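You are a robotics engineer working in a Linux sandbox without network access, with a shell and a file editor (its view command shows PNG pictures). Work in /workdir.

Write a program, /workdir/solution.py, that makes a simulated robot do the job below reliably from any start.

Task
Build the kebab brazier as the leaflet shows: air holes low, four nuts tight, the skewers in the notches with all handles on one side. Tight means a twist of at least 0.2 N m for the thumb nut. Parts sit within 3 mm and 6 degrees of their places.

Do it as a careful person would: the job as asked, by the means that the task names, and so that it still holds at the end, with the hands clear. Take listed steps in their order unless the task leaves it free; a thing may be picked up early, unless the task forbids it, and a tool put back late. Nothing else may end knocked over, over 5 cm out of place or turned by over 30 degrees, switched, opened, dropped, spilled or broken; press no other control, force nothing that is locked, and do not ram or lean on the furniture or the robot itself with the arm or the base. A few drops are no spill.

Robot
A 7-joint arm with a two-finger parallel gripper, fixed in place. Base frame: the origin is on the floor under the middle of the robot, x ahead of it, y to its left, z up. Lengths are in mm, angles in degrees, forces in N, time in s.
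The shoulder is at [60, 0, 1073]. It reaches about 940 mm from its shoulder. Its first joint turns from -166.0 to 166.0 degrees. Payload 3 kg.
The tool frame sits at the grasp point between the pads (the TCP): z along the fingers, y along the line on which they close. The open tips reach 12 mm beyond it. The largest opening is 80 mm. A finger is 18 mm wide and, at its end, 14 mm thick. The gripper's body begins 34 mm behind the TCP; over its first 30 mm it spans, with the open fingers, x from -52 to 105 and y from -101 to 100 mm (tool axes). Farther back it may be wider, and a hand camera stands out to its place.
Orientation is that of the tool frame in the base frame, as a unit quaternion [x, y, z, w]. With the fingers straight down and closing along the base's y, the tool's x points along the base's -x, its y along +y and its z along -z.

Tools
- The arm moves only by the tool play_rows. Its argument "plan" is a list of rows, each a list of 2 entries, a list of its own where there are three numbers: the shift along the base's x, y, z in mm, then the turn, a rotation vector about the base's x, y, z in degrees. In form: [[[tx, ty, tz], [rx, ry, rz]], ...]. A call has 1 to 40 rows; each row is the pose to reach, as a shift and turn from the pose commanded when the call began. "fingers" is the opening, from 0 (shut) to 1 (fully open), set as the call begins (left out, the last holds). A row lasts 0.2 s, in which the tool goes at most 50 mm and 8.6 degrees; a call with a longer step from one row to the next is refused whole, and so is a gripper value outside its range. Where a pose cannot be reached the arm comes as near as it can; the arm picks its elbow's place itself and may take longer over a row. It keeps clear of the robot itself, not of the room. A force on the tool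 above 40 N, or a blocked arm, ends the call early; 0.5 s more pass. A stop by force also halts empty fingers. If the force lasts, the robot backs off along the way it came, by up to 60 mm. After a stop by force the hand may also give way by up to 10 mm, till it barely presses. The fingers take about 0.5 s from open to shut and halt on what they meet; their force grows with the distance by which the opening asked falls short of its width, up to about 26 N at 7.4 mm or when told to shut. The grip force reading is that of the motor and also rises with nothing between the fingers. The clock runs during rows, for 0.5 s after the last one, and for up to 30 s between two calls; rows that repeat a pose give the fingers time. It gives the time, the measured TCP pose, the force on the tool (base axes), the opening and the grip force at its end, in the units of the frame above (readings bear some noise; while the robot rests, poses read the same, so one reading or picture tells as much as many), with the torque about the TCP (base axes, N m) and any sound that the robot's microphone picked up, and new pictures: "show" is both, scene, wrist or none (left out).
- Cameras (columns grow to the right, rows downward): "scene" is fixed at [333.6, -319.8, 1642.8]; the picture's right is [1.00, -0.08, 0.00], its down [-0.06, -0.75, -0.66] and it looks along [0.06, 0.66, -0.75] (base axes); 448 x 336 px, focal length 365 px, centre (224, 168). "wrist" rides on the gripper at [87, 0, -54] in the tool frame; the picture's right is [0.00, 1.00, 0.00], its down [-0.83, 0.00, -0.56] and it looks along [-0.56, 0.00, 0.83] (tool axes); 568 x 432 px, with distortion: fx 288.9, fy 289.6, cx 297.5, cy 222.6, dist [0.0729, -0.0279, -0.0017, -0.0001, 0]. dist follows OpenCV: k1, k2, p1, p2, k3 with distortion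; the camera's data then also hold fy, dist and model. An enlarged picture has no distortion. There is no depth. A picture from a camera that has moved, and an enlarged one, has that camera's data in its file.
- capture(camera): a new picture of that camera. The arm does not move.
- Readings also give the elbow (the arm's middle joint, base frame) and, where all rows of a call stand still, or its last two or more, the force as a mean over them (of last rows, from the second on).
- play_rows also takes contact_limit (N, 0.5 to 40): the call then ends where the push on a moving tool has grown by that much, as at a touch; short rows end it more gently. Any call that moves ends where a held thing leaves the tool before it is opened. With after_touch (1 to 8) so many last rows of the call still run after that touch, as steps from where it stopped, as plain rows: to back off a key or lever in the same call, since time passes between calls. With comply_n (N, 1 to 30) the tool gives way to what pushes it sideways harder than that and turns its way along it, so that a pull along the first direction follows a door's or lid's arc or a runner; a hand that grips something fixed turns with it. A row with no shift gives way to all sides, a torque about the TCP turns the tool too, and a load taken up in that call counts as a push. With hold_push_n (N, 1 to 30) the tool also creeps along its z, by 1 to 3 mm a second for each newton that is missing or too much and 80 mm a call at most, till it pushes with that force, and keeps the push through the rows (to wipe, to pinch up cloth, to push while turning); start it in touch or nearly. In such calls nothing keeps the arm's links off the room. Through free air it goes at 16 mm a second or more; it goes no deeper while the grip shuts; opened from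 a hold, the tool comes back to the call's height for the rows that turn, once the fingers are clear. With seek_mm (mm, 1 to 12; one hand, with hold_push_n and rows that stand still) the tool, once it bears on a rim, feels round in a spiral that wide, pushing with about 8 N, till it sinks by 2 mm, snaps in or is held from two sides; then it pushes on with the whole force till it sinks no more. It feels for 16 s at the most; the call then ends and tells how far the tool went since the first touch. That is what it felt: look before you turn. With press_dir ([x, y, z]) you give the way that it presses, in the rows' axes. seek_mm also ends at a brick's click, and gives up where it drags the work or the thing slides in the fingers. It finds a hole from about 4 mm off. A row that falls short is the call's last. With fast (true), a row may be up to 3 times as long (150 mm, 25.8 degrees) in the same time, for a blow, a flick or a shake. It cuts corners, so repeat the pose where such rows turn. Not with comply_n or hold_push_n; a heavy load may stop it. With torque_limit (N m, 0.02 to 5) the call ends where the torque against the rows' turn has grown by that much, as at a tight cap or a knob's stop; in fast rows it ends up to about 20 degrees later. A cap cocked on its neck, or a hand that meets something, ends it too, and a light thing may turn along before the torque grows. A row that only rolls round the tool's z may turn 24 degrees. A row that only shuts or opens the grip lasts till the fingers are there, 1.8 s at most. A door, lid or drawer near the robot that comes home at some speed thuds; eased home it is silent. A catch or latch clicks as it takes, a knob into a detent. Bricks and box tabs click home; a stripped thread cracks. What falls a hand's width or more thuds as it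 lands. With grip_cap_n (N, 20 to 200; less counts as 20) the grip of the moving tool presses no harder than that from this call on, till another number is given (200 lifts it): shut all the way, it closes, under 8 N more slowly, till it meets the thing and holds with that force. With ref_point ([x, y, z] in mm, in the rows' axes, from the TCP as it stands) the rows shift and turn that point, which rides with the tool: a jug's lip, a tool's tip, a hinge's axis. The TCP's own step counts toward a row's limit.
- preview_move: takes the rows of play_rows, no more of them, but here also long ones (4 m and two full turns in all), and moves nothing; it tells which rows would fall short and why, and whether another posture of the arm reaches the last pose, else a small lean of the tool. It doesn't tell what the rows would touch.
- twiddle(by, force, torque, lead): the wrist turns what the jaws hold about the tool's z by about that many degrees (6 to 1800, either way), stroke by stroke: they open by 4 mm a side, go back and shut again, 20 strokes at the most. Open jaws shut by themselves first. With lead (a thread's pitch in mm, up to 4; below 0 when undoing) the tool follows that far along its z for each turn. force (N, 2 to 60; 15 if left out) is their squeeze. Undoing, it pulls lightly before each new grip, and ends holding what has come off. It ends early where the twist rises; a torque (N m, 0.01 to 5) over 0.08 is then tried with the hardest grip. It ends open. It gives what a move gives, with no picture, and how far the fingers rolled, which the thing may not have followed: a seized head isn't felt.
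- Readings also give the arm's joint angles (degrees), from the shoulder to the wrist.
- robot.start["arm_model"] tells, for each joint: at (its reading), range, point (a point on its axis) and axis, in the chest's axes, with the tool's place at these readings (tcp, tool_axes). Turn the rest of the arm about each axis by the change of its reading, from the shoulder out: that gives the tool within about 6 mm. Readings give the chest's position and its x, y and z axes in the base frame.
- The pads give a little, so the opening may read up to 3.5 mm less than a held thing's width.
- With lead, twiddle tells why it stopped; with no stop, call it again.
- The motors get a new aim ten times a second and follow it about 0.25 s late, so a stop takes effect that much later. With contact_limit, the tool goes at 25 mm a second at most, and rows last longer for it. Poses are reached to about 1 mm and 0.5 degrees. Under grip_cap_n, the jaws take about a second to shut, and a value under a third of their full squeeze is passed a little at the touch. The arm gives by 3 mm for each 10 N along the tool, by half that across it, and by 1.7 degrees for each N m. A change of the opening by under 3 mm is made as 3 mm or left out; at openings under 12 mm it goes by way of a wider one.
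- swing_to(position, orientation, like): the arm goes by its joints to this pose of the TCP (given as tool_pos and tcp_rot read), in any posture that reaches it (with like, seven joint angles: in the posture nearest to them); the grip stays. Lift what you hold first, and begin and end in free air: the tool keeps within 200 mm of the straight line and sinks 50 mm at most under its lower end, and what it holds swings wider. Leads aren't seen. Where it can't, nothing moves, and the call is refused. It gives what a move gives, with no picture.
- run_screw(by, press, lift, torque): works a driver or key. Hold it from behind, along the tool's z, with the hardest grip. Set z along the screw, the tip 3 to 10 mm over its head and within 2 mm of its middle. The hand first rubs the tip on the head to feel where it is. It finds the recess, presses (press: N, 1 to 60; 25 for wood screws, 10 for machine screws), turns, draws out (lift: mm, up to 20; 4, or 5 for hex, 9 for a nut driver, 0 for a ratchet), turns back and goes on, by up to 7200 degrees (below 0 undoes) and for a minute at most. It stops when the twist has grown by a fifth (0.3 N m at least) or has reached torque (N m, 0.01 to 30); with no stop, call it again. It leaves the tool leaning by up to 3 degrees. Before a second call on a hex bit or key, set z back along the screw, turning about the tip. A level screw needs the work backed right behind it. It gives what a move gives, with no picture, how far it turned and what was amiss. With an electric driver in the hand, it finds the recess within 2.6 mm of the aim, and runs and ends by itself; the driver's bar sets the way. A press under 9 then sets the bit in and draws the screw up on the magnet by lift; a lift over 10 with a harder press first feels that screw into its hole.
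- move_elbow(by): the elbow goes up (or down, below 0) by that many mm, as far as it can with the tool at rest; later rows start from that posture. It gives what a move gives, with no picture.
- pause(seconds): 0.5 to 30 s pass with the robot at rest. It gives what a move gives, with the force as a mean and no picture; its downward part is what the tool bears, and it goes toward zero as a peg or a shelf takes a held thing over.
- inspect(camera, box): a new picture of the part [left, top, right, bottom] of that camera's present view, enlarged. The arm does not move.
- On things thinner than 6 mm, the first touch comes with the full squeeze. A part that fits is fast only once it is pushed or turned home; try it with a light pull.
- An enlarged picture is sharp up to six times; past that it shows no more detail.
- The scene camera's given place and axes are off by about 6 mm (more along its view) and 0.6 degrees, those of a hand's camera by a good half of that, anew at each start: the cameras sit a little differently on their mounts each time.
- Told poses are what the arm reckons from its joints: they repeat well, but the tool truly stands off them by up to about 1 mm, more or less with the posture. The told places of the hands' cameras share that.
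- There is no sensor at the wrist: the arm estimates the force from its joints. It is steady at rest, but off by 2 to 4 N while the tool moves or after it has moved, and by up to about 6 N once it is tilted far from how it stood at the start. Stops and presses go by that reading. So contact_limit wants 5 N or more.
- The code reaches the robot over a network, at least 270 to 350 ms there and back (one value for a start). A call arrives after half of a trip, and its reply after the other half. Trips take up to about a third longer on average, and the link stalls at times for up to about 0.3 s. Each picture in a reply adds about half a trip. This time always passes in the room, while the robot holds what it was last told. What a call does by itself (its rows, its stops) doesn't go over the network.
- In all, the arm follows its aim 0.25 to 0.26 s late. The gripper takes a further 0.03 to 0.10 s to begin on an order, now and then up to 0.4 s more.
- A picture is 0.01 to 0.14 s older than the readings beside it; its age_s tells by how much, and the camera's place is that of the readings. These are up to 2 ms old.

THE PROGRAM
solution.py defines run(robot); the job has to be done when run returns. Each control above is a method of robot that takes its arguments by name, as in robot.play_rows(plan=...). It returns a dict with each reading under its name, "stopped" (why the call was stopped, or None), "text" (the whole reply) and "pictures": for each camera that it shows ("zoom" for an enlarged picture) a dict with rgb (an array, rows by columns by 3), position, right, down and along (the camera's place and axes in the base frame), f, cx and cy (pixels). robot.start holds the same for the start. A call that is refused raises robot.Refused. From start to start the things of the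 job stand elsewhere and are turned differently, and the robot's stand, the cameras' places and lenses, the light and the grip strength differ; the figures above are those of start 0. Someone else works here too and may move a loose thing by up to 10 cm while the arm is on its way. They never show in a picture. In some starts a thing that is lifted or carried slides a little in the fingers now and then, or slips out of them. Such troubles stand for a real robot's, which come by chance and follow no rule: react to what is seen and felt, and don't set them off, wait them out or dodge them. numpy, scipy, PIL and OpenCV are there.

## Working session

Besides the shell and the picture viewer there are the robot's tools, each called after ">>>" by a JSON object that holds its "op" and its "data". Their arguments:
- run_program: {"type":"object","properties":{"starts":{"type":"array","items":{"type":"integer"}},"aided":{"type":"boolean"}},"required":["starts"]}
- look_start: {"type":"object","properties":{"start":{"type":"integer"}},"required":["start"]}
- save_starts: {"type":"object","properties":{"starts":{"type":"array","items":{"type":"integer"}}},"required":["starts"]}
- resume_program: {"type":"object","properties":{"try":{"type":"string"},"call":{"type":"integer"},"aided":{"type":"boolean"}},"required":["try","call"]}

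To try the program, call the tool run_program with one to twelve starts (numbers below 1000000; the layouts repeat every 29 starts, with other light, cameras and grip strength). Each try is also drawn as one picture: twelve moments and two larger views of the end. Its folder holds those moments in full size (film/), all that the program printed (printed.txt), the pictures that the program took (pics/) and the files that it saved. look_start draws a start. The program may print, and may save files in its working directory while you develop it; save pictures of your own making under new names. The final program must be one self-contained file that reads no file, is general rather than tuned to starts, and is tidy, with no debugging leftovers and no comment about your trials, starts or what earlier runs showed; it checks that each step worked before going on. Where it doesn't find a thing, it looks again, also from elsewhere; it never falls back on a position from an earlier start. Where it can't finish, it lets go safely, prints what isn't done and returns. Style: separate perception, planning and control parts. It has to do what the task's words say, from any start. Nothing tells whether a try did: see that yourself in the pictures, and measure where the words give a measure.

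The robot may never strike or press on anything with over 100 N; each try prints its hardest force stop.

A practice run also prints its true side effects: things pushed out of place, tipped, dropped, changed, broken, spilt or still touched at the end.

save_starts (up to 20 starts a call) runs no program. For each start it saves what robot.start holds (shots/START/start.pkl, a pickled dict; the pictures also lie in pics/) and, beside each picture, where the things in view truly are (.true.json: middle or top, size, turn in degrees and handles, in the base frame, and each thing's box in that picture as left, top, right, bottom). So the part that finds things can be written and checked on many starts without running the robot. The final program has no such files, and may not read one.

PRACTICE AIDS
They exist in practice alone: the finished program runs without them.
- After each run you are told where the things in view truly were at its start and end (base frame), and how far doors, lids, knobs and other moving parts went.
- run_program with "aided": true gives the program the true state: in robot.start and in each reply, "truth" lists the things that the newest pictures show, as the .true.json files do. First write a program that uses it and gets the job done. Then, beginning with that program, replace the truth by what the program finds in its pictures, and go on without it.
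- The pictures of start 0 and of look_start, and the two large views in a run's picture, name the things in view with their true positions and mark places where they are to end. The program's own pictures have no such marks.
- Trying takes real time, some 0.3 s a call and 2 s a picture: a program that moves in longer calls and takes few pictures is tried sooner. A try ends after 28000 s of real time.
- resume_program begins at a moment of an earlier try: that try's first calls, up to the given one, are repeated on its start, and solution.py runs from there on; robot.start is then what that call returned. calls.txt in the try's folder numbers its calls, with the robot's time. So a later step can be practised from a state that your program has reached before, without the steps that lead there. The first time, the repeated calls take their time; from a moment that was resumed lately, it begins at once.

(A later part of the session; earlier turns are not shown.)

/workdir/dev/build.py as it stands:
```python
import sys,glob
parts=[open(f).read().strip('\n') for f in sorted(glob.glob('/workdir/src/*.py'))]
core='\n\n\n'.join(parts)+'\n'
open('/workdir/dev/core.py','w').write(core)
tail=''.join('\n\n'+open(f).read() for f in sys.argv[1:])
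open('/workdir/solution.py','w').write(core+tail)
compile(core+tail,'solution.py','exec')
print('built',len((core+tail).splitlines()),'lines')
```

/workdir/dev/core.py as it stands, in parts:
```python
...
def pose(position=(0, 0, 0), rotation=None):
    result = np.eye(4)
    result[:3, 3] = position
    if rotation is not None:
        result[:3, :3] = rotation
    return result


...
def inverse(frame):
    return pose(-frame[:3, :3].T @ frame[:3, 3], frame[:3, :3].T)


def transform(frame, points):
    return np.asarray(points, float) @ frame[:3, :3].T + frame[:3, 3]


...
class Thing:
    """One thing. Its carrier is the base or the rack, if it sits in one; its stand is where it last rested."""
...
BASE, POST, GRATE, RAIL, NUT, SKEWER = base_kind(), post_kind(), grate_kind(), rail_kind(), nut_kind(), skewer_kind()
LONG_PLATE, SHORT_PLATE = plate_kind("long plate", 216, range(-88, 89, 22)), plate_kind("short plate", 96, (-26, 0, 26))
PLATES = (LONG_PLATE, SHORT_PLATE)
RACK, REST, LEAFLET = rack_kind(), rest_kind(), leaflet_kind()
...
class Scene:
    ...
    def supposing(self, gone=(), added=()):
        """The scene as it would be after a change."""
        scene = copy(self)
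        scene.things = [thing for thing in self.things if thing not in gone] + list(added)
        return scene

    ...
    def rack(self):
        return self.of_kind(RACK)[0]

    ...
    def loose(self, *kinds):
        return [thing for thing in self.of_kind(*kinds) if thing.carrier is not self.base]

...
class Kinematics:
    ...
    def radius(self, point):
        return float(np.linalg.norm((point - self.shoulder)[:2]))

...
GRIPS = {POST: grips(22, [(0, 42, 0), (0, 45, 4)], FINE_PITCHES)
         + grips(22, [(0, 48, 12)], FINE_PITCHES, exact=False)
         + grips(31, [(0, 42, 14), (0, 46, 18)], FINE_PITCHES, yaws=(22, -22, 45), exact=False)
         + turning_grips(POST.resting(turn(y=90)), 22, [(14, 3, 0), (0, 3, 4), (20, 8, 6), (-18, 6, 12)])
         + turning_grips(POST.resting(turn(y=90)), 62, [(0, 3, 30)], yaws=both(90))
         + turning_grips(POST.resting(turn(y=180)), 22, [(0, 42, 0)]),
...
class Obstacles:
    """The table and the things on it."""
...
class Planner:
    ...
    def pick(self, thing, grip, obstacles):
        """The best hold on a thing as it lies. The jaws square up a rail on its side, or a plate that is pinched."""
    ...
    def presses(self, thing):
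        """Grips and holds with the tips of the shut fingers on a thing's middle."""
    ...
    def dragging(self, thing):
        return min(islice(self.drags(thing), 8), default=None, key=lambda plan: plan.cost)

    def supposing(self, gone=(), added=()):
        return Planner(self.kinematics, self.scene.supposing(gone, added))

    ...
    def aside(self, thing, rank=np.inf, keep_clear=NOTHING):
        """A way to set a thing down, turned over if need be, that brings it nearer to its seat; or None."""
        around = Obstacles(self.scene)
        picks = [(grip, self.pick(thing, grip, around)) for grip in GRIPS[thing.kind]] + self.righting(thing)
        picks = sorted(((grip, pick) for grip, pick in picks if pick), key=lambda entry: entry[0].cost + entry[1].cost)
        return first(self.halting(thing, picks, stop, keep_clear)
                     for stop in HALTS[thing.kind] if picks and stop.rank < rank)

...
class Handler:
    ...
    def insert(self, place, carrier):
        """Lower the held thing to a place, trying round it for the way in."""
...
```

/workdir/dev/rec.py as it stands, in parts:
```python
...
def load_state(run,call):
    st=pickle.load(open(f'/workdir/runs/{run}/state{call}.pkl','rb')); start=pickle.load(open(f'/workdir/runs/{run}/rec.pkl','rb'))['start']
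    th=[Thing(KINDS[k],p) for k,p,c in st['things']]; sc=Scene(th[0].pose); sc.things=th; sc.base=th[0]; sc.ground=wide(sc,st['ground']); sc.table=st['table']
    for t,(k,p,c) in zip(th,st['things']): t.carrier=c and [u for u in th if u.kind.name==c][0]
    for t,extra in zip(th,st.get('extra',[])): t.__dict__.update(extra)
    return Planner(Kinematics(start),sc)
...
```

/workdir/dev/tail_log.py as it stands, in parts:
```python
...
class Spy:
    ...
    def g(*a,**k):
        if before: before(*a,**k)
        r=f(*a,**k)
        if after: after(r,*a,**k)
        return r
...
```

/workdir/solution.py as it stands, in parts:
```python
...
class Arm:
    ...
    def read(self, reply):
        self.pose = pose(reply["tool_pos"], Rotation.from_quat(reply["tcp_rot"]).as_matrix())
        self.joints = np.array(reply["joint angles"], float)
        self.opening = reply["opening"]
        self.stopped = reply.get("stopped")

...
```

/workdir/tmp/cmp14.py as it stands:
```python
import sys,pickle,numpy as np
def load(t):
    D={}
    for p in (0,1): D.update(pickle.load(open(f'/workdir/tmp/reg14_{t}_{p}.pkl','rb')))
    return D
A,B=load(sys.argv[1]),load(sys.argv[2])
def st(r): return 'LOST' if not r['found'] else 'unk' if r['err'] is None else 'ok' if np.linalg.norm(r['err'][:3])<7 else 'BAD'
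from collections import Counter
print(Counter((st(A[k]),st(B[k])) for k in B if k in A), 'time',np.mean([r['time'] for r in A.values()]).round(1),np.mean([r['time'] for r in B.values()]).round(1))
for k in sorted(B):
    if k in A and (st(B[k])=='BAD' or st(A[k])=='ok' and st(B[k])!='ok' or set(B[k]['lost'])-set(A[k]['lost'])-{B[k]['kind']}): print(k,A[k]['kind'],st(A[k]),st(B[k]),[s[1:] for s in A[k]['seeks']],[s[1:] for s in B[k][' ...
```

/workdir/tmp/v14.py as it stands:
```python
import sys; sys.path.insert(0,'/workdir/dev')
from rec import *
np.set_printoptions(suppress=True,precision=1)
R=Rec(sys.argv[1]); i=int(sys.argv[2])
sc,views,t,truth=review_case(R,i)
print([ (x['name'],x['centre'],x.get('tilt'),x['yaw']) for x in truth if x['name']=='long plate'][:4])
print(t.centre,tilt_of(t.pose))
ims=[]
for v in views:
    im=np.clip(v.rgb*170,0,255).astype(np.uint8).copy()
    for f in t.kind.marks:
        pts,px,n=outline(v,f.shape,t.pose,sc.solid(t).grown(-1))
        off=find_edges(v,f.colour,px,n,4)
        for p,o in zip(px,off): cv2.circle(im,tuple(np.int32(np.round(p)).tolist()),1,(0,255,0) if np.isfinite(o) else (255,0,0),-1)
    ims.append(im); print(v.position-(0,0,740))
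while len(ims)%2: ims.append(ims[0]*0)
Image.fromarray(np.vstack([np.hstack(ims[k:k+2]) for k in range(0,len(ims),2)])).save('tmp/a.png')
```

```bash
cd /workdir && cat tmp/u1.py; ls runs/053_start235/*.pkl; grep -n "PLAN\|SETBACK\|DROP\|FOUND" runs/053_start235/out.txt | cut -c1-150; python3 tmp/v14.py 053_start235 1; sed -n 1,40p src/55_grips.py; sed -n 274,292p src/60_planner.py
```

```text
import sys,time; sys.path.insert(0,'/workdir/dev')
from rec import *
def pitch(t): return round(np.degrees(np.arctan2(t[2,0],-t[2,2])))
def show(p,Bi): return p and '%s %s %s->%s t%d w%d x%d z%d p%d r%d o%d c%d'%(p.action,p.thing.kind.name,transform(Bi,p.thing.centre).round(),transform(Bi,p.outcome.centre).round(),tilt_of(p.outcome.pose),p.grip.width,p.grip.tool[0,3],p.grip.tool[2,3],pitch(p.pick.tool),roll_of(p.pick.tool),p.pick.opening,p.cost)
for a in sys.argv[1:]:
    run,n,k=a.split(':'); pl=load_state(run,int(n)); kind=KINDS[k.replace('_',' ')]; sc=pl.scene; Bi=inverse((sc.rack if kind in PLATES else sc.base).pose)
    print(a,[(t.kind.name[:5],*transform(Bi,t.centre).round().astype(int).tolist(),round(tilt_of(t.pose))) for t in sc.loose(*(PLATES if kind in PLATES else [kind]))])
    for _ in range(12):
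        if not pl.first_open(kind): break
        t=time.time(); p=pl.next_move(pl.first_open(kind)); print('   %.1fs'%(time.time()-t),show(p,Bi),flush=True)
        if p is None: break
        if p.action is TIGHTEN: p.thing.tight=True; continue
        if p.action is TOW: sc.move(sc.rack,pose((p.place.tool-p.pick.tool)[:3,3])@sc.rack.pose); continue
        sc.things.remove(p.thing); sc.things.append(p.outcome)
        if p.outcome.kind is NUT: p.outcome.tight=True
runs/053_start235/rec.pkl
runs/053_start235/state120.pkl
runs/053_start235/state142.pkl
runs/053_start235/state154.pkl
runs/053_start235/state167.pkl
runs/053_start235/state179.pkl
runs/053_start235/state191.pkl
runs/053_start235/state203.pkl
runs/053_start235/state215.pkl
runs/053_start235/state227.pkl
runs/053_start235/state39.pkl
runs/053_start235/state59.pkl
runs/053_start235/state79.pkl
runs/053_start235/state99.pkl
1:  61 PLAN #39 seat post [ -76. -105.    0.] -> [115.  55.  18.] w22 x0 p-13 r0>p-13 r0 t0 cost 5 open 42.0 35.0
10: 119 PLAN #59 seat post [ -28. -165.    0.] -> [-115.   55.   18.] w22 x0 p-13 r0>p-13 r0 t0 cost 5 open 42.0 35.0
19: 155 PLAN #79 seat post [ 215. -203.    0.] -> [115. -55.  18.] w22 x0 p13 r0>p13 r0 t0 cost 5 open 42.0 35.0
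28: 192 PLAN #99 seat post [-332. -258.    0.] -> [-115.  -55.   18.] w22 x0 p-13 r0>p-13 r0 t0 cost 5 open 42.0 35.0
38: 238 PLAN #120 seat long plate [-325.   94.    5.] -> [  0. -55.  18.] w3 x27 p0 r0>p0 r0 t0 cost 2 open 23.0 16.0
52: 277 PLAN #142 seat long plate [-319.  136.    5.] -> [ 0. 55. 18.] w3 x36 p-6 r4>p-6 r0 t0 cost 13 open 23.0 16.0
58: 294 DROP long plate 2.8
59: 298 SETBACK #154 the long plate slipped out [array([-271.,   99.,  142.])]
71: 318   FOUND long plate [-320.   99.   23.] tilt 91 None ERR [-0.3 -0.2  1.9] yaw 0.3 tilt 91/90
72: 318 SETBACK #167 no long plate can be taken [array([-320.,   99.,   23.])]
84: 356   FOUND long plate [-321.   99.   23.] tilt 91 None ERR [-0.3 -0.   1.9] yaw 0.4 tilt 91/90
85: 356 SETBACK #179 no long plate can be taken [array([-321.,   99.,   23.])]
97: 393   FOUND long plate [-320.   99.   23.] tilt 91 None ERR [-0.5  0.   1.9] yaw 0.4 tilt 91/90
98: 393 SETBACK #191 no long plate can be taken [array([-320.,   99.,   23.])]
110: 432   FOUND long plate [-321.   99.   23.] tilt 91 None ERR [-0.3 -0.1  1.9] yaw 0.4 tilt 91/90
111: 432 SETBACK #203 no long plate can be taken [array([-321.,   99.,   23.])]
123: 470   FOUND long plate [-321.   99.   23.] tilt 91 None ERR [-0.3  0.   1.9] yaw 0.4 tilt 91/90
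124: 470 SETBACK #215 no long plate can be taken [array([-321.,   99.,   23.])]
136: 508   FOUND long plate [-321.   99.   23.] tilt 91 None ERR [-0.4  0.1  1.9] yaw 0.4 tilt 91/90
137: 508 SETBACK #227 no long plate can be taken [array([-321.,   99.,   23.])]
149: 546   FOUND long plate [-321.   99.   23.] tilt 91 None ERR [-0.5  0.1  1.9] yaw 0.4 tilt 91/90
150: 546 SETBACK #239 no long plate can be taken [array([-321.,   99.,   23.])]
[('long plate', [483.0, 413.0, 788.0], 0, -45.0), ('long plate', [365.0, 748.0, 761.0], 90, -53.0), ('long plate', [483.0, 413.0, 788.0], 0, -45.0), ('long plate', [365.0, 748.0, 761.0], 90, -53.0)]
[364.7 747.8 762.9] 91.06545856013099
[388.1 740.1 313. ]
[417.2 631.3 313.4]
[296.3 581.3 312.9]
[243.4 694.5 312.5]
# ----------------------------------------------------------------------------
# Planning: the ways to take each thing, and the ways to set it down short of its seat
# ----------------------------------------------------------------------------

Grip = namedtuple("Grip", "tool width cost exact sink")
PITCHES = (0, 6, -6, 13, -13, 21, -21, 32, 45)
FINE_PITCHES = (*PITCHES, 17, -17, 26, -26, 38)
TURNING_PITCHES = (0, 10, -10, 20, -20, -26, 30, -35, 38, 45, -45)


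def grips(width, spots, pitches=PITCHES, rolls=(0,), yaws=(0,), exact=True):
    """Grips in a thing's own frame: at each spot (x, height of the fingertips, cost) with each lean of the tool.

    Only an exact grip serves to put the thing in its seat; the others serve to set it aside.
    """
    found = []
    for (x, tips, cost), pitch, roll, yaw in product(spots, pitches, rolls, yaws):
        tool = downward((x, 0, 0), yaw, pitch, roll)
        rise = tips - transform(tool, box(both(9), [0], [12]))[:, 2].min()
        found.append(Grip(shift(z=rise) @ tool, width, cost + abs(pitch) / 5 + abs(roll) / 2, exact, 0.0))
    return found


def turning_grips(lying, width, spots, sink=0.0, yaws=(0, 180)):
    """Grips on a thing that lies otherwise than it should; the hand goes on by sink if it touches nothing."""
    return [grip._replace(tool=inverse(lying) @ grip.tool, cost=10 + grip.cost / 2, sink=sink)
            for grip in grips(width, spots, TURNING_PITCHES, yaws=yaws, exact=False)]


def plate_grips(kind, spots, high):
    """By the faces at the top edge, just barely where another leans on it, or by its long edges where it lies flat."""
    flat, overturned, along = kind.resting(turn(x=90)), kind.resting(turn(x=180)), (0, 25, -25)
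    return (grips(3, spots, PITCHES[:7]) + grips(3, [spots[0], high], (32, -32, 45, -45), exact=False)
            + grips(3, [(0, 52.5, 20), (0, 55, 30)], [0], exact=False)
            + turning_grips(flat, 60, [(x, -4, abs(x) / 4) for x in along])
            + turning_grips(flat, 60, [(x, 0.7, 8 + abs(x) / 4) for x in along], sink=2.5)
            + turning_grips(overturned, 3, [(0, 44, 0)]))


GRIPS = {POST: grips(22, [(0, 42, 0), (0, 45, 4)], FINE_PITCHES)
        """The ways to slide a thing with the fingertips onto open table where the hand can take it, the short first."""
        chart, rest, picks = TableMap(self.scene, thing), Obstacles(self.scene, thing), self.presses(thing)
        lying = laid_down(self.scene, thing.kind, thing.pose)
        footprint, gliding = spread_out(transform(lying, thing.kind.skin), 30), thing.solid.at(shift(z=5))
        leeway = min(rest.gap(gliding, with_table=False) - 1, 2)
        for length, way in product((25, 45, 70, 100, 140, 190, 250), range(0, 360, 15)) if picks else ():
            pulls = [pose(step * heading(way)) for step in spaced(0, length, 12)]
            if (chart.room(transform(pulls[-1], footprint)).min() < 10
                    or any(rest.gap(gliding.at(pull), with_table=False) < leeway for pull in pulls)):
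                continue
            outcome = Thing(thing.kind, pulls[-1] @ lying)
            outcome.fallen = True
            onward = self.supposing([thing], [outcome]).prospect(outcome)
            for grip, pick in picks if onward < np.inf else ():
                holds = (self.try_hold(thing.kind, pull @ thing.pose, grip, rest, [0]) for pull in pulls[::-2])
                place = next(holds)
                if place and all(holds):
                    yield Plan(DRAG, thing, grip, pick, place, outcome, grip.cost + pick.cost + onward + length / 10)
                    break
```

View /workdir/tmp/a.png

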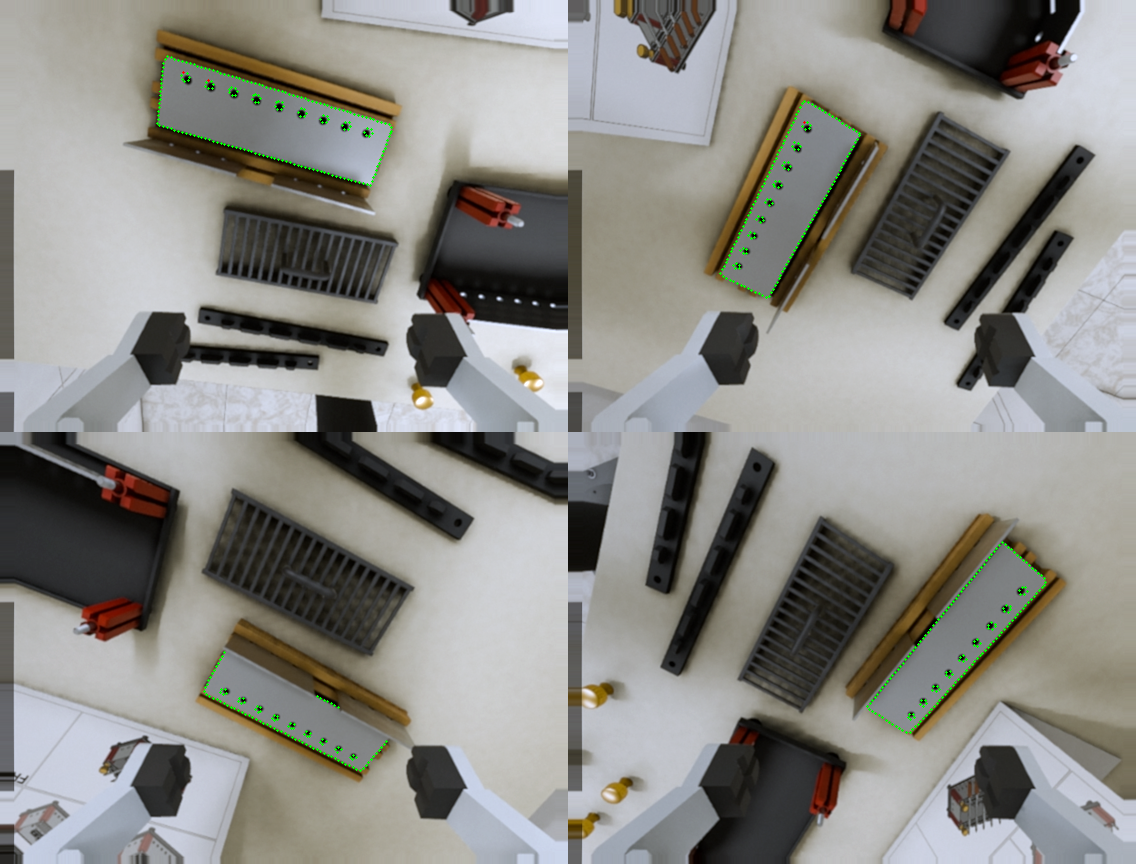

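```bash
cd /workdir && cat > tmp/e33.py <<'E'
import sys,time; sys.path.insert(0,'/workdir/dev')
from rec import *
np.set_printoptions(suppress=True,precision=1)
def pitch(t): return round(np.degrees(np.arctan2(t[2,0],-t[2,2])))
pl=load_state('053_start235',167); sc=pl.scene; Ri=inverse(sc.rack.pose)
t=sc.loose(LONG_PLATE)[0]; t.fallen=True
print([(x.kind.name,transform(Ri,x.centre).round(),x.carrier and x.carrier.kind.name) for x in sc.loose(*PLATES,GRATE,RAIL)],pl.kinematics.radius(t.centre),transform(Ri,pl.kinematics.shoulder))
def picks(pl,t):
    ar=Obstacles(pl.scene); return [(g.width,g.sink,pitch(p.tool),round(p.cost)) for g in GRIPS[t.kind] if (p:=pl.pick(t,g,ar))]
print('picks',picks(pl,t))
S=sc.loose(SHORT_PLATE)
print('picks w/o shorts',picks(pl.supposing(S),t), pl.supposing(S).aside(t) is not None)
for L in (10,20,30,40):
    inward=-sc.rack.pose[:3,1]*np.sign(sc.rack.pose[:3,1]@(sc.rack.centre-pl.kinematics.shoulder)); pull=pose(inward*L)
    rk=Thing(RACK,pull@sc.rack.pose); ss=[Thing(SHORT_PLATE,pull@s.pose,rk) for s in S]; t2=Thing(t.kind,pull@t.pose); t2.fallen=True
    p2=pl.supposing([sc.rack,t,*S],[rk,t2,*ss]); print(L,picks(p2,t2),p2.aside(t2) is not None,'no shorts',picks(p2.supposing(ss),t2),p2.supposing(ss).aside(t2) is not None)
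print('presses',len(pl.presses(t)),pl.dragging(t))
print([pl.aside(s) and (pl.aside(s).action,transform(Ri,pl.aside(s).outcome.centre).round()) for s in S])
E
python3 tmp/e33.py
```

```text
[('grate', array([  73., -129.,   26.]), None), ('rail', array([  91., -240.,    9.]), None), ('rail', array([  12., -304.,    9.]), None), ('short plate', array([-64., -42.,  35.]), 'rack'), ('short plate', array([ 64., -42.,  35.]), 'rack'), ('long plate', array([ 4.,  5., 23.]), None)] 807.504086739804 [ 414.8 -689.7  332.7]
picks []
picks w/o shorts [(60, 2.5, 10, 13), (60, 2.5, -10, 10), (60, 2.5, 20, 5), (60, 2.5, -20, 4), (60, 2.5, -26, 5), (60, 2.5, 30, 7), (60, 2.5, 38, 6), (60, 2.5, 0, 11), (60, 2.5, 0, 15), (60, 2.5, 10, 9), (60, 2.5, -10, 6), (60, 2.5, 20, 5), (60, 2.5, -20, 4), (60, 2.5, -26, 4), (60, 2.5, 30, 6), (60, 2.5, -35, 7), (60, 2.5, 38, 6), (60, 2.5, 20, 8), (60, 2.5, -20, 7), (60, 2.5, -26, 12), (60, 2.5, 30, 8), (60, 2.5, 38, 6)] True
10 [] False no shorts [(60, 2.5, 10, 10), (60, 2.5, -10, 7), (60, 2.5, 20, 5), (60, 2.5, -20, 4), (60, 2.5, -26, 5), (60, 2.5, 30, 7), (60, 2.5, 38, 6), (60, 2.5, 0, 8), (60, 2.5, 0, 12), (60, 2.5, 10, 9), (60, 2.5, -10, 6), (60, 2.5, 20, 5), (60, 2.5, -20, 4), (60, 2.5, -26, 4), (60, 2.5, 30, 6), (60, 2.5, -35, 7), (60, 2.5, 38, 6), (60, 2.5, 10, 16), (60, 2.5, -10, 12), (60, 2.5, 20, 6), (60, 2.5, -20, 4), (60, 2.5, -26, 12), (60, 2.5, 30, 8), (60, 2.5, 38, 6)] True
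20 [] False no shorts [(60, 2.5, 0, 10), (60, 2.5, 0, 17), (60, 2.5, 10, 10), (60, 2.5, -10, 7), (60, 2.5, 20, 5), (60, 2.5, -20, 4), (60, 2.5, -26, 5), (60, 2.5, 30, 7), (60, 2.5, 38, 6), (60, 2.5, 0, 7), (60, 2.5, 0, 10), (60, 2.5, 10, 9), (60, 2.5, 10, 9), (60, 2.5, -10, 6), (60, 2.5, -10, 17), (60, 2.5, 20, 5), (60, 2.5, -20, 4), (60, 2.5, -26, 4), (60, 2.5, 30, 6), (60, 2.5, -35, 7), (60, 2.5, 38, 6), (60, 2.5, 10, 12), (60, 2.5, -10, 9), (60, 2.5, 20, 6), (60, 2.5, -20, 4), (60, 2.5, -26, 12), (60, 2.5, 30, 8), (60, 2.5, 38, 6)] True
30 [] False no shorts [(60, 2.5, 0, 7), (60, 2.5, 0, 12), (60, 2.5, 10, 10), (60, 2.5, -10, 7), (60, 2.5, 20, 5), (60, 2.5, -20, 4), (60, 2.5, -26, 8), (60, 2.5, 30, 15), (60, 2.5, 0, 7), (60, 2.5, 0, 10), (60, 2.5, 10, 6), (60, 2.5, 10, 9), (60, 2.5, -10, 6), (60, 2.5, -10, 13), (60, 2.5, 20, 6), (60, 2.5, -20, 5), (60, 2.5, -26, 9), (60, 2.5, 30, 17), (60, 2.5, 0, 13), (60, 2.5, 0, 20), (60, 2.5, 10, 11), (60, 2.5, -10, 8), (60, 2.5, 20, 6), (60, 2.5, -20, 4), (60, 2.5, -26, 12), (60, 2.5, 30, 8), (60, 2.5, 38, 6)] True
40 [] False no shorts [(60, 2.5, 0, 7), (60, 2.5, 0, 12), (60, 2.5, 10, 9), (60, 2.5, 10, 10), (60, 2.5, -10, 7), (60, 2.5, 20, 5), (60, 2.5, -20, 4), (60, 2.5, -26, 8), (60, 2.5, 30, 15), (60, 2.5, 0, 7), (60, 2.5, 0, 10), (60, 2.5, 10, 5), (60, 2.5, 10, 9), (60, 2.5, -10, 6), (60, 2.5, -10, 11), (60, 2.5, 20, 5), (60, 2.5, -20, 5), (60, 2.5, -26, 9), (60, 2.5, 30, 17), (60, 2.5, 0, 10), (60, 2.5, 0, 17), (60, 2.5, 10, 11), (60, 2.5, -10, 8), (60, 2.5, 20, 6), (60, 2.5, -20, 4), (60, 2.5, -26, 12), (60, 2.5, 30, 8), (60, 2.5, 38, 6)] True
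presses 2 None
[('turn', array([-61., -42.,  35.])), ('turn', array([ 61., -42.,  35.]))]
```

```bash
cd /workdir && for i in $(seq 57); do [ $(cat tmp/reg14_v3_?.log | grep -c done) = 2 ] && break; sleep 10; done; cat tmp/reg14_v3_?.log
```

```text
(no output)
```

```bash
cd /workdir && for i in $(seq 57); do [ $(cat tmp/reg14_v3_?.log | grep -c done) = 2 ] && break; sleep 10; done; cat tmp/reg14_v3_?.log
```

```text
(no output)
```

```bash
cd /workdir && for i in $(seq 57); do [ $(cat tmp/reg14_v3_?.log | grep -c done) = 2 ] && break; sleep 10; done; cat tmp/reg14_v3_?.log; python3 tmp/cmp14.py v2 v3 | cut -c1-170
```

```text
done 112
done 112
Counter({('ok', 'ok'): 173, ('BAD', 'BAD'): 19, ('LOST', 'LOST'): 15, ('LOST', 'ok'): 4, ('BAD', 'ok'): 2, ('LOST', 'BAD'): 1}) time 15.2 11.4
('040_start71', 24) long plate BAD BAD [(213, 365), (91, 158)] [(213, 365), (91, 158)] [] []
('040_start71', 25) long plate BAD BAD [(76, 130), (110, 218)] [(76, 130), (110, 218)] [] []
('040_start71', 26) long plate BAD BAD [(251, 468), (135, 249)] [(251, 468), (135, 249)] [] []
('040_start71', 27) long plate BAD BAD [(37, 49)] [(37, 49)] [] []
('040_start71', 28) long plate BAD BAD [(189, 283)] [(189, 283)] [] []
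('040_start71', 29) long plate BAD BAD [(76, 124)] [(76, 124)] [] []
('044_start124', 1) long plate BAD BAD [(250, 319)] [(250, 319)] [] []
('052_start207', 8) long plate BAD BAD [(214, 317)] [(214, 317)] [] []
('053_start233', 4) long plate BAD BAD [(267, 502)] [(267, 502)] [] []
('053_start233', 5) long plate BAD BAD [(149, 295)] [(149, 295)] [] []
('053_start233', 7) long plate BAD BAD [(261, 505)] [(261, 505)] [] []
('053_start233', 8) long plate BAD BAD [(167, 287)] [(167, 287)] [] []
('053_start233', 12) long plate BAD BAD [(267, 504)] [(267, 504)] [] []
('053_start233', 13) long plate BAD BAD [(170, 289)] [(170, 289)] [] []
('053_start233', 15) long plate BAD BAD [(280, 527)] [(280, 527)] [] []
('053_start234', 7) long plate BAD BAD [(343, 413)] [(409, 528)] [] []
('053_start238', 1) long plate BAD BAD [(152, 179)] [(152, 179)] [] []
('053_start238', 2) long plate BAD BAD [(243, 346)] [(243, 346)] [] []
('053_start238', 4) long plate BAD BAD [(306, 484)] [(306, 484)] [] []
('053_start239', 8) short plate LOST BAD [(43, 87)] [(222, 291)] ['short plate'] []
```

```bash
cd /workdir && python3 dev/build.py && cp -r src tmp/src_final1 && cp solution.py tmp/solution_final1.py && awk 'length>120{print FILENAME": "FNR}' solution.py; grep -n "truth\|open(\|pickle\|print(" solution.py; grep -n "#" solution.py | grep -v "# ----" | cut -c1-130; python3 -c "import ast;ast.parse(open('solution.py').read())"
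```

```text
built 2862 lines
1863:    def is_open(self, step):
1866:    def first_open(self, last):
1868:        return first(step for step in STEPS[:STEPS.index(last) + 1] if self.is_open(step))
2796:        step = self.planner.first_open(last)
2806:            if not self.scene.doubtful and self.planner.first_open(step) is None:
2856:        print(f"Nothing is built: {setback}.")
2862:        print(f"Not done: {trouble}.", *builder.undone(), sep="\n")
29:# Geometry: poses are 4 x 4 matrices, shapes are lists of convex vertex sets
222:# Colours, in pictures that are balanced to make the table a neutral 1
309:# The things of the job. Each has its origin under its middle and x along its length.
523:# Perception: pictures, and the fit of a known shape to its outline in them
656:    # Colour ratios are not linear in the blur, so the edge itself is placed by plain intensity.
744:# Perception: finding things by the colours that several pictures agree on
837:# Perception: where the hand's camera truly sits
913:# Perception: what stands where on the table
1137:# Perception: following a known thing from close by
1264:# Perception: finding a thing that has fallen or been moved, however it lies
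1496:# Planning: the arm's kinematics
1581:# Planning: the ways to take each thing, and the ways to set it down short of its seat
1659:# Planning: which thing to take, how, and by what way
2184:# Control: the arm and the gripper
2315:# Control: the first look over the table
2396:# Control: taking things and setting them down
2740:# The job
```

>>> {"op": "run_program", "data": {"starts": [20,21,22,23,24,25,26,27,28,240]}}

```text
start 20: the program ran to its end; ended at 1558 s after 550 calls; force stops 0; side effects: none; picture: runs/055_start20/film.png
truly, at the start (base frame, mm): corner post middle [271.0, 325.0, 771.0], turned 154.0 degrees; corner post middle [413.0, 212.0, 771.0], turned -109.0 degrees; corner post middle [308.0, 391.0, 771.0], turned 18.0 degrees; corner post middle [397.0, 652.0, 771.0], turned 43.0 degrees; long plate middle [269.0, 749.0, 775.0], turned -32.0 degrees; short plate middle [193.0, 748.0, 775.0], turned -32.0 degrees; notched rail middle [95.0, 509.0, 749.0], turned -41.0 degrees; long plate middle [292.0, 785.0, 775.0], turned -32.0 degrees; short plate middle [301.0, 680.0, 775.0], turned -32.0 degrees; notched rail middle [91.0, 588.0, 749.0], turned -47.0 degrees; coal grate middle [162.0, 643.0, 766.0], turned -42.0 degrees; short skewer middle [625.0, 351.0, 764.0], turned -50.0 degrees; short skewer middle [716.0, 358.0, 765.0], turned 129.0 degrees; short skewer middle [537.0, 118.0, 746.0], turned -130.0 degrees; short skewer middle [773.0, 97.0, 746.0], turned -51.0 degrees; short skewer middle [737.0, 216.0, 764.0], turned -50.0 degrees
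truly, at the end (base frame, mm): corner post middle [331.0, 494.0, 789.0], turned -135.0 degrees; corner post middle [492.0, 331.0, 789.0], turned -135.0 degrees; corner post middle [570.0, 409.0, 789.0], turned 135.0 degrees; corner post middle [409.0, 572.0, 789.0], turned 45.0 degrees; long plate middle [412.0, 412.0, 788.0], turned -45.0 degrees; short plate middle [371.0, 533.0, 788.0], turned -135.0 degrees; notched rail middle [490.0, 489.0, 829.0], turned -45.0 degrees; long plate middle [490.0, 491.0, 788.0], turned -45.0 degrees; short plate middle [532.0, 371.0, 788.0], turned -135.0 degrees; notched rail middle [412.0, 412.0, 829.0], turned -45.0 degrees; coal grate middle [451.0, 451.0, 784.0], turned -45.0 degrees; short skewer middle [461.0, 407.0, 829.0], turned -45.0 degrees; short skewer middle [435.0, 435.0, 829.0], turned -46.0 degrees; short skewer middle [408.0, 462.0, 829.0], turned -45.0 degrees; short skewer middle [488.0, 381.0, 829.0], turned -45.0 degrees; short skewer middle [381.0, 489.0, 829.0], turned -45.0 degrees

start 21: the program ran to its end; ended at 1690 s after 593 calls; force stops 0; side effects: none; picture: runs/055_start21/film.png
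truly, at the start (base frame, mm): corner post middle [283.0, 289.0, 771.0], turned 85.0 degrees; corner post middle [353.0, 257.0, 771.0], turned 9.0 degrees; corner post middle [445.0, 278.0, 771.0], turned 133.0 degrees; corner post middle [456.0, 182.0, 771.0], turned 109.0 degrees; long plate middle [336.0, 694.0, 775.0], turned -29.0 degrees; short plate middle [259.0, 688.0, 775.0], turned -29.0 degrees; notched rail middle [121.0, 458.0, 749.0], turned -46.0 degrees; long plate middle [356.0, 730.0, 775.0], turned -29.0 degrees; short plate middle [372.0, 626.0, 775.0], turned -29.0 degrees; notched rail middle [159.0, 500.0, 749.0], turned -48.0 degrees; coal grate middle [249.0, 561.0, 766.0], turned -45.0 degrees; short skewer middle [680.0, 231.0, 764.0], turned -49.0 degrees; short skewer middle [669.0, 301.0, 746.0], turned -47.0 degrees; short skewer middle [580.0, 40.0, 746.0], turned -138.0 degrees; short skewer middle [793.0, -6.0, 746.0], turned -54.0 degrees; short skewer middle [803.0, 216.0, 765.0], turned -67.0 degrees
truly, at the end (base frame, mm): corner post middle [401.0, 422.0, 789.0], turned 132.0 degrees; corner post middle [562.0, 258.0, 789.0], turned 44.0 degrees; corner post middle [480.0, 500.0, 789.0], turned -136.0 degrees; corner post middle [640.0, 335.0, 789.0], turned -136.0 degrees; long plate middle [481.0, 340.0, 788.0], turned -45.0 degrees; short plate middle [442.0, 462.0, 788.0], turned -136.0 degrees; notched rail middle [482.0, 341.0, 829.0], turned -46.0 degrees; long plate middle [560.0, 417.0, 788.0], turned -46.0 degrees; short plate middle [602.0, 297.0, 788.0], turned -135.0 degrees; notched rail middle [559.0, 417.0, 829.0], turned -46.0 degrees; coal grate middle [522.0, 380.0, 784.0], turned -45.0 degrees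; short skewer middle [558.0, 309.0, 829.0], turned -45.0 degrees; short skewer middle [531.0, 335.0, 829.0], turned -46.0 degrees; short skewer middle [477.0, 390.0, 829.0], turned -45.0 degrees; short skewer middle [503.0, 363.0, 829.0], turned -45.0 degrees; short skewer middle [450.0, 417.0, 829.0], turned -45.0 degrees

start 22: the program ran to its end; ended at 1696 s after 592 calls; force stops 0; side effects: none; picture: runs/055_start22/film.png
truly, at the start (base frame, mm): corner post middle [368.0, 243.0, 771.0], turned -116.0 degrees; corner post middle [451.0, 257.0, 771.0], turned -151.0 degrees; corner post middle [629.0, 456.0, 771.0], turned 146.0 degrees; corner post middle [402.0, 309.0, 771.0], turned 140.0 degrees; long plate middle [404.0, 599.0, 775.0], turned -28.0 degrees; short plate middle [328.0, 592.0, 775.0], turned -28.0 degrees; notched rail middle [156.0, 437.0, 749.0], turned -41.0 degrees; long plate middle [424.0, 636.0, 775.0], turned -28.0 degrees; short plate middle [441.0, 532.0, 775.0], turned -28.0 degrees; notched rail middle [237.0, 442.0, 749.0], turned -48.0 degrees; coal grate middle [289.0, 502.0, 766.0], turned -46.0 degrees; short skewer middle [696.0, 225.0, 746.0], turned -45.0 degrees; short skewer middle [740.0, 148.0, 764.0], turned -54.0 degrees; short skewer middle [865.0, 26.0, 746.0], turned 134.0 degrees; short skewer middle [820.0, 129.0, 764.0], turned 144.0 degrees; short skewer middle [838.0, 79.0, 764.0], turned -45.0 degrees
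truly, at the end (base frame, mm): corner post middle [437.0, 388.0, 789.0], turned -45.0 degrees; corner post middle [600.0, 225.0, 789.0], turned 135.0 degrees; corner post middle [678.0, 303.0, 789.0], turned 135.0 degrees; corner post middle [514.0, 465.0, 789.0], turned -45.0 degrees; long plate middle [519.0, 307.0, 788.0], turned -45.0 degrees; short plate middle [475.0, 426.0, 788.0], turned 45.0 degrees; notched rail middle [517.0, 306.0, 829.0], turned -45.0 degrees; long plate middle [596.0, 384.0, 788.0], turned -45.0 degrees; short plate middle [639.0, 264.0, 788.0], turned 45.0 degrees; notched rail middle [595.0, 384.0, 829.0], turned -45.0 degrees; coal grate middle [557.0, 345.0, 784.0], turned -45.0 degrees; short skewer middle [595.0, 276.0, 829.0], turned -45.0 degrees; short skewer middle [487.0, 383.0, 829.0], turned -45.0 degrees; short skewer middle [567.0, 301.0, 829.0], turned -44.0 degrees; short skewer middle [540.0, 328.0, 829.0], turned -45.0 degrees; short skewer middle [514.0, 356.0, 829.0], turned -45.0 degrees

start 23: the program ran to its end; ended at 1870 s after 705 calls; force stops 0; side effects: none; picture: runs/055_start23/film.png
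truly, at the start (base frame, mm): corner post middle [471.0, 201.0, 771.0], turned -179.0 degrees; corner post middle [400.0, 282.0, 771.0], turned -105.0 degrees; corner post middle [616.0, 522.0, 771.0], turned -152.0 degrees; corner post middle [541.0, 219.0, 771.0], turned -151.0 degrees; long plate middle [430.0, 686.0, 775.0], turned -39.0 degrees; short plate middle [354.0, 694.0, 775.0], turned -39.0 degrees; notched rail middle [173.0, 474.0, 749.0], turned -49.0 degrees; long plate middle [457.0, 719.0, 775.0], turned -39.0 degrees; short plate middle [453.0, 613.0, 775.0], turned -39.0 degrees; notched rail middle [184.0, 561.0, 749.0], turned -45.0 degrees; coal grate middle [273.0, 588.0, 766.0], turned -41.0 degrees; short skewer middle [417.0, 351.0, 746.0], turned -144.0 degrees; short skewer middle [661.0, 73.0, 746.0], turned 48.0 degrees; short skewer middle [815.0, 231.0, 764.0], turned 125.0 degrees; short skewer middle [878.0, 91.0, 746.0], turned 122.0 degrees; short skewer middle [813.0, 173.0, 764.0], turned -55.0 degrees
truly, at the end (base frame, mm): corner post middle [599.0, 296.0, 789.0], turned 45.0 degrees; corner post middle [436.0, 458.0, 789.0], turned -137.0 degrees; corner post middle [514.0, 536.0, 789.0], turned 45.0 degrees; corner post middle [677.0, 373.0, 789.0], turned 134.0 degrees; long plate middle [517.0, 377.0, 788.0], turned -45.0 degrees; short plate middle [475.0, 497.0, 788.0], turned 45.0 degrees; notched rail middle [595.0, 454.0, 829.0], turned -45.0 degrees; long plate middle [595.0, 454.0, 788.0], turned -45.0 degrees; short plate middle [639.0, 335.0, 788.0], turned 45.0 degrees; notched rail middle [518.0, 377.0, 829.0], turned -45.0 degrees; coal grate middle [557.0, 416.0, 784.0], turned -45.0 degrees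; short skewer middle [486.0, 453.0, 829.0], turned -45.0 degrees; short skewer middle [568.0, 372.0, 829.0], turned -45.0 degrees; short skewer middle [540.0, 400.0, 829.0], turned -45.0 degrees; short skewer middle [513.0, 425.0, 829.0], turned -45.0 degrees; short skewer middle [595.0, 345.0, 829.0], turned -45.0 degrees

start 24: the program ran to its end; ended at 1497 s after 528 calls; force stops 0; side effects: none; picture: runs/055_start24/film.png
truly, at the start (base frame, mm): corner post middle [418.0, 235.0, 771.0], turned 92.0 degrees; corner post middle [457.0, 291.0, 771.0], turned 145.0 degrees; corner post middle [417.0, 513.0, 771.0], turned 2.0 degrees; corner post middle [336.0, 397.0, 771.0], turned 77.0 degrees; long plate middle [322.0, 634.0, 775.0], turned -44.0 degrees; short plate middle [247.0, 649.0, 775.0], turned -44.0 degrees; notched rail middle [193.0, 364.0, 749.0], turned -46.0 degrees; long plate middle [351.0, 664.0, 775.0], turned -44.0 degrees; short plate middle [338.0, 560.0, 775.0], turned -44.0 degrees; notched rail middle [141.0, 497.0, 749.0], turned 141.0 degrees; coal grate middle [240.0, 545.0, 766.0], turned -45.0 degrees; short skewer middle [664.0, 180.0, 764.0], turned -41.0 degrees; short skewer middle [698.0, 151.0, 764.0], turned -41.0 degrees; short skewer middle [731.0, 122.0, 764.0], turned -41.0 degrees; short skewer middle [764.0, 93.0, 764.0], turned -41.0 degrees; short skewer middle [784.0, 12.0, 757.0], turned -28.0 degrees
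truly, at the end (base frame, mm): corner post middle [564.0, 261.0, 789.0], turned -45.0 degrees; corner post middle [642.0, 338.0, 789.0], turned -135.0 degrees; corner post middle [479.0, 501.0, 789.0], turned 45.0 degrees; corner post middle [402.0, 423.0, 789.0], turned 45.0 degrees; long plate middle [483.0, 342.0, 788.0], turned -45.0 degrees; short plate middle [440.0, 461.0, 788.0], turned 45.0 degrees; notched rail middle [561.0, 419.0, 829.0], turned -45.0 degrees; long plate middle [561.0, 419.0, 788.0], turned -45.0 degrees; short plate middle [603.0, 300.0, 788.0], turned -135.0 degrees; notched rail middle [483.0, 341.0, 829.0], turned 135.0 degrees; coal grate middle [522.0, 380.0, 784.0], turned -45.0 degrees; short skewer middle [452.0, 418.0, 829.0], turned -45.0 degrees; short skewer middle [479.0, 391.0, 829.0], turned -45.0 degrees; short skewer middle [506.0, 365.0, 829.0], turned -45.0 degrees; short skewer middle [532.0, 338.0, 829.0], turned -45.0 degrees; short skewer middle [560.0, 310.0, 832.0], turned -43.0 degrees

start 25: the program ran to its end; ended at 1789 s after 623 calls; force stops 0; side effects: none; picture: runs/055_start25/film.png
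truly, at the start (base frame, mm): corner post middle [311.0, 410.0, 771.0], turned -169.0 degrees; corner post middle [484.0, 349.0, 771.0], turned 110.0 degrees; corner post middle [405.0, 301.0, 771.0], turned 62.0 degrees; corner post middle [442.0, 240.0, 771.0], turned -153.0 degrees; long plate middle [343.0, 784.0, 775.0], turned -40.0 degrees; short plate middle [267.0, 793.0, 775.0], turned -40.0 degrees; notched rail middle [105.0, 525.0, 749.0], turned -46.0 degrees; long plate middle [371.0, 816.0, 775.0], turned -40.0 degrees; short plate middle [365.0, 711.0, 775.0], turned -40.0 degrees; notched rail middle [134.0, 579.0, 749.0], turned 141.0 degrees; coal grate middle [224.0, 664.0, 766.0], turned -65.0 degrees; short skewer middle [736.0, 256.0, 764.0], turned 144.0 degrees; short skewer middle [578.0, 564.0, 746.0], turned 36.0 degrees; short skewer middle [825.0, 181.0, 746.0], turned -29.0 degrees; short skewer middle [632.0, 381.0, 746.0], turned -44.0 degrees; short skewer middle [751.0, 203.0, 764.0], turned -45.0 degrees
truly, at the end (base frame, mm): corner post middle [445.0, 606.0, 789.0], turned 44.0 degrees; corner post middle [607.0, 443.0, 789.0], turned -46.0 degrees; corner post middle [367.0, 529.0, 789.0], turned -43.0 degrees; corner post middle [528.0, 365.0, 789.0], turned 135.0 degrees; long plate middle [448.0, 447.0, 788.0], turned -46.0 degrees; short plate middle [406.0, 568.0, 788.0], turned 44.0 degrees; notched rail middle [447.0, 447.0, 829.0], turned -46.0 degrees; long plate middle [526.0, 524.0, 788.0], turned -45.0 degrees; short plate middle [568.0, 404.0, 788.0], turned -136.0 degrees; notched rail middle [525.0, 525.0, 829.0], turned 134.0 degrees; coal grate middle [487.0, 486.0, 784.0], turned -45.0 degrees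; short skewer middle [415.0, 523.0, 829.0], turned -45.0 degrees; short skewer middle [578.0, 564.0, 746.0], turned 36.0 degrees; short skewer middle [444.0, 498.0, 829.0], turned -45.0 degrees; short skewer middle [495.0, 442.0, 829.0], turned -45.0 degrees; short skewer middle [524.0, 416.0, 829.0], turned -45.0 degrees
Not done: no skewer can be taken.
1 skewer(s) not in place

start 26: the program ran to its end; ended at 1726 s after 661 calls; force stops 0; side effects: none; picture: runs/055_start26/film.png
truly, at the start (base frame, mm): corner post middle [561.0, 253.0, 771.0], turned 115.0 degrees; corner post middle [659.0, 160.0, 771.0], turned -37.0 degrees; corner post middle [425.0, 465.0, 771.0], turned -81.0 degrees; corner post middle [553.0, 118.0, 771.0], turned -47.0 degrees; long plate middle [408.0, 663.0, 775.0], turned -56.0 degrees; short plate middle [338.0, 693.0, 775.0], turned -56.0 degrees; notched rail middle [216.0, 438.0, 749.0], turned -43.0 degrees; long plate middle [443.0, 687.0, 775.0], turned -56.0 degrees; short plate middle [409.0, 587.0, 775.0], turned -56.0 degrees; notched rail middle [246.0, 504.0, 749.0], turned -44.0 degrees; coal grate middle [311.0, 544.0, 766.0], turned -45.0 degrees; short skewer middle [765.0, 282.0, 764.0], turned -51.0 degrees; short skewer middle [793.0, 248.0, 764.0], turned -51.0 degrees; short skewer middle [821.0, 214.0, 764.0], turned -51.0 degrees; short skewer middle [921.0, 101.0, 750.0], turned 17.0 degrees; short skewer middle [716.0, 16.0, 746.0], turned -137.0 degrees
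truly, at the end (base frame, mm): corner post middle [713.0, 338.0, 789.0], turned -45.0 degrees; corner post middle [472.0, 423.0, 789.0], turned 45.0 degrees; corner post middle [550.0, 501.0, 789.0], turned 134.0 degrees; corner post middle [635.0, 260.0, 789.0], turned -45.0 degrees; long plate middle [554.0, 342.0, 788.0], turned -45.0 degrees; short plate middle [511.0, 463.0, 788.0], turned -135.0 degrees; notched rail middle [554.0, 342.0, 829.0], turned -45.0 degrees; long plate middle [632.0, 420.0, 788.0], turned -45.0 degrees; short plate middle [675.0, 300.0, 788.0], turned -135.0 degrees; notched rail middle [632.0, 419.0, 829.0], turned -45.0 degrees; coal grate middle [593.0, 381.0, 784.0], turned -45.0 degrees; short skewer middle [603.0, 338.0, 829.0], turned -45.0 degrees; short skewer middle [550.0, 390.0, 829.0], turned -45.0 degrees; short skewer middle [523.0, 418.0, 829.0], turned -45.0 degrees; short skewer middle [630.0, 310.0, 829.0], turned -45.0 degrees; short skewer middle [576.0, 364.0, 829.0], turned -45.0 degrees

start 27: the program ran to its end; ended at 1583 s after 551 calls; force stops 0; side effects: none; picture: runs/055_start27/film.png
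truly, at the start (base frame, mm): corner post middle [441.0, 460.0, 771.0], turned 52.0 degrees; corner post middle [638.0, 556.0, 771.0], turned 120.0 degrees; corner post middle [551.0, 280.0, 771.0], turned 131.0 degrees; corner post middle [410.0, 517.0, 771.0], turned 136.0 degrees; long plate middle [448.0, 717.0, 775.0], turned -48.0 degrees; short plate middle [374.0, 736.0, 775.0], turned -48.0 degrees; notched rail middle [236.0, 497.0, 749.0], turned -51.0 degrees; long plate middle [479.0, 745.0, 775.0], turned -48.0 degrees; short plate middle [460.0, 641.0, 775.0], turned -48.0 degrees; notched rail middle [252.0, 556.0, 749.0], turned -45.0 degrees; coal grate middle [321.0, 642.0, 766.0], turned -35.0 degrees; short skewer middle [746.0, 298.0, 764.0], turned -43.0 degrees; short skewer middle [622.0, 251.0, 746.0], turned 132.0 degrees; short skewer middle [877.0, 91.0, 746.0], turned -40.0 degrees; short skewer middle [843.0, 208.0, 764.0], turned -43.0 degrees; short skewer middle [876.0, 178.0, 764.0], turned -43.0 degrees
truly, at the end (base frame, mm): corner post middle [549.0, 571.0, 789.0], turned -45.0 degrees; corner post middle [713.0, 409.0, 789.0], turned -136.0 degrees; corner post middle [635.0, 330.0, 789.0], turned 45.0 degrees; corner post middle [472.0, 493.0, 789.0], turned 48.0 degrees; long plate middle [554.0, 412.0, 788.0], turned -45.0 degrees; short plate middle [510.0, 532.0, 788.0], turned 45.0 degrees; notched rail middle [553.0, 413.0, 829.0], turned -45.0 degrees; long plate middle [631.0, 490.0, 788.0], turned -45.0 degrees; short plate middle [674.0, 370.0, 788.0], turned -135.0 degrees; notched rail middle [631.0, 488.0, 829.0], turned -45.0 degrees; coal grate middle [591.0, 450.0, 784.0], turned -45.0 degrees;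 short skewer middle [575.0, 434.0, 829.0], turned -45.0 degrees; short skewer middle [627.0, 379.0, 829.0], turned -45.0 degrees; short skewer middle [603.0, 408.0, 829.0], turned -45.0 degrees; short skewer middle [523.0, 489.0, 829.0], turned -45.0 degrees; short skewer middle [549.0, 461.0, 829.0], turned -45.0 degrees

start 28: the program ran to its end; ended at 1744 s after 615 calls; force stops 0; side effects: none; picture: runs/055_start28/film.png
truly, at the start (base frame, mm): corner post middle [453.0, 320.0, 771.0], turned -23.0 degrees; corner post middle [418.0, 376.0, 771.0], turned 50.0 degrees; corner post middle [541.0, 607.0, 771.0], turned -143.0 degrees; corner post middle [353.0, 412.0, 771.0], turned -7.0 degrees; long plate middle [274.0, 785.0, 775.0], turned -33.0 degrees; short plate middle [197.0, 784.0, 775.0], turned -33.0 degrees; notched rail middle [103.0, 559.0, 749.0], turned -41.0 degrees; long plate middle [296.0, 821.0, 775.0], turned -33.0 degrees; short plate middle [305.0, 715.0, 775.0], turned -33.0 degrees; notched rail middle [164.0, 575.0, 749.0], turned -44.0 degrees; coal grate middle [237.0, 608.0, 766.0], turned -42.0 degrees; short skewer middle [648.0, 333.0, 764.0], turned -45.0 degrees; short skewer middle [679.0, 302.0, 764.0], turned -45.0 degrees; short skewer middle [710.0, 271.0, 764.0], turned -45.0 degrees; short skewer middle [595.0, 356.0, 746.0], turned 132.0 degrees; short skewer middle [823.0, 219.0, 758.0], turned 125.0 degrees
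truly, at the end (base frame, mm): corner post middle [529.0, 366.0, 789.0], turned -45.0 degrees; corner post middle [607.0, 444.0, 789.0], turned 135.0 degrees; corner post middle [444.0, 606.0, 789.0], turned 45.0 degrees; corner post middle [366.0, 529.0, 789.0], turned -135.0 degrees; long plate middle [447.0, 447.0, 788.0], turned -45.0 degrees; short plate middle [405.0, 568.0, 788.0], turned 45.0 degrees; notched rail middle [448.0, 447.0, 829.0], turned -45.0 degrees; long plate middle [525.0, 525.0, 788.0], turned -45.0 degrees; short plate middle [568.0, 406.0, 788.0], turned -135.0 degrees; notched rail middle [525.0, 525.0, 829.0], turned -45.0 degrees; coal grate middle [487.0, 486.0, 784.0], turned -45.0 degrees; short skewer middle [470.0, 470.0, 829.0], turned -45.0 degrees; short skewer middle [416.0, 524.0, 829.0], turned -45.0 degrees; short skewer middle [443.0, 497.0, 829.0], turned -45.0 degrees; short skewer middle [497.0, 442.0, 829.0], turned -45.0 degrees; short skewer middle [524.0, 416.0, 829.0], turned -45.0 degrees

start 240: the program ran to its end; ended at 1792 s after 631 calls; force stops 0; side effects: none; picture: runs/055_start240/film.png
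truly, at the start (base frame, mm): corner post middle [588.0, 608.0, 771.0], turned -98.0 degrees; corner post middle [412.0, 480.0, 771.0], turned 122.0 degrees; corner post middle [513.0, 343.0, 771.0], turned 117.0 degrees; corner post middle [679.0, 511.0, 771.0], turned 112.0 degrees; long plate middle [420.0, 690.0, 775.0], turned -43.0 degrees; short plate middle [345.0, 704.0, 775.0], turned -43.0 degrees; notched rail middle [180.0, 566.0, 749.0], turned -43.0 degrees; long plate middle [449.0, 721.0, 775.0], turned -43.0 degrees; short plate middle [438.0, 616.0, 775.0], turned -43.0 degrees; notched rail middle [258.0, 549.0, 749.0], turned -45.0 degrees; coal grate middle [315.0, 596.0, 766.0], turned -45.0 degrees; short skewer middle [747.0, 247.0, 764.0], turned -44.0 degrees; short skewer middle [778.0, 216.0, 764.0], turned -44.0 degrees; short skewer middle [612.0, 238.0, 746.0], turned -44.0 degrees; short skewer middle [827.0, 176.0, 764.0], turned -46.0 degrees; short skewer middle [872.0, 124.0, 764.0], turned -44.0 degrees
truly, at the end (base frame, mm): corner post middle [549.0, 571.0, 789.0], turned -46.0 degrees; corner post middle [471.0, 493.0, 789.0], turned -45.0 degrees; corner post middle [633.0, 331.0, 789.0], turned 45.0 degrees; corner post middle [711.0, 408.0, 789.0], turned -45.0 degrees; long plate middle [552.0, 412.0, 788.0], turned -45.0 degrees; short plate middle [510.0, 533.0, 788.0], turned -135.0 degrees; notched rail middle [553.0, 411.0, 829.0], turned -45.0 degrees; long plate middle [630.0, 489.0, 788.0], turned -45.0 degrees; short plate middle [673.0, 370.0, 788.0], turned -135.0 degrees; notched rail middle [631.0, 488.0, 829.0], turned -45.0 degrees; coal grate middle [593.0, 449.0, 784.0], turned -45.0 degrees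; short skewer middle [522.0, 488.0, 829.0], turned -45.0 degrees; short skewer middle [549.0, 462.0, 829.0], turned -45.0 degrees; short skewer middle [576.0, 435.0, 829.0], turned -45.0 degrees; short skewer middle [602.0, 407.0, 829.0], turned -45.0 degrees; short skewer middle [629.0, 380.0, 829.0], turned -45.0 degrees
```

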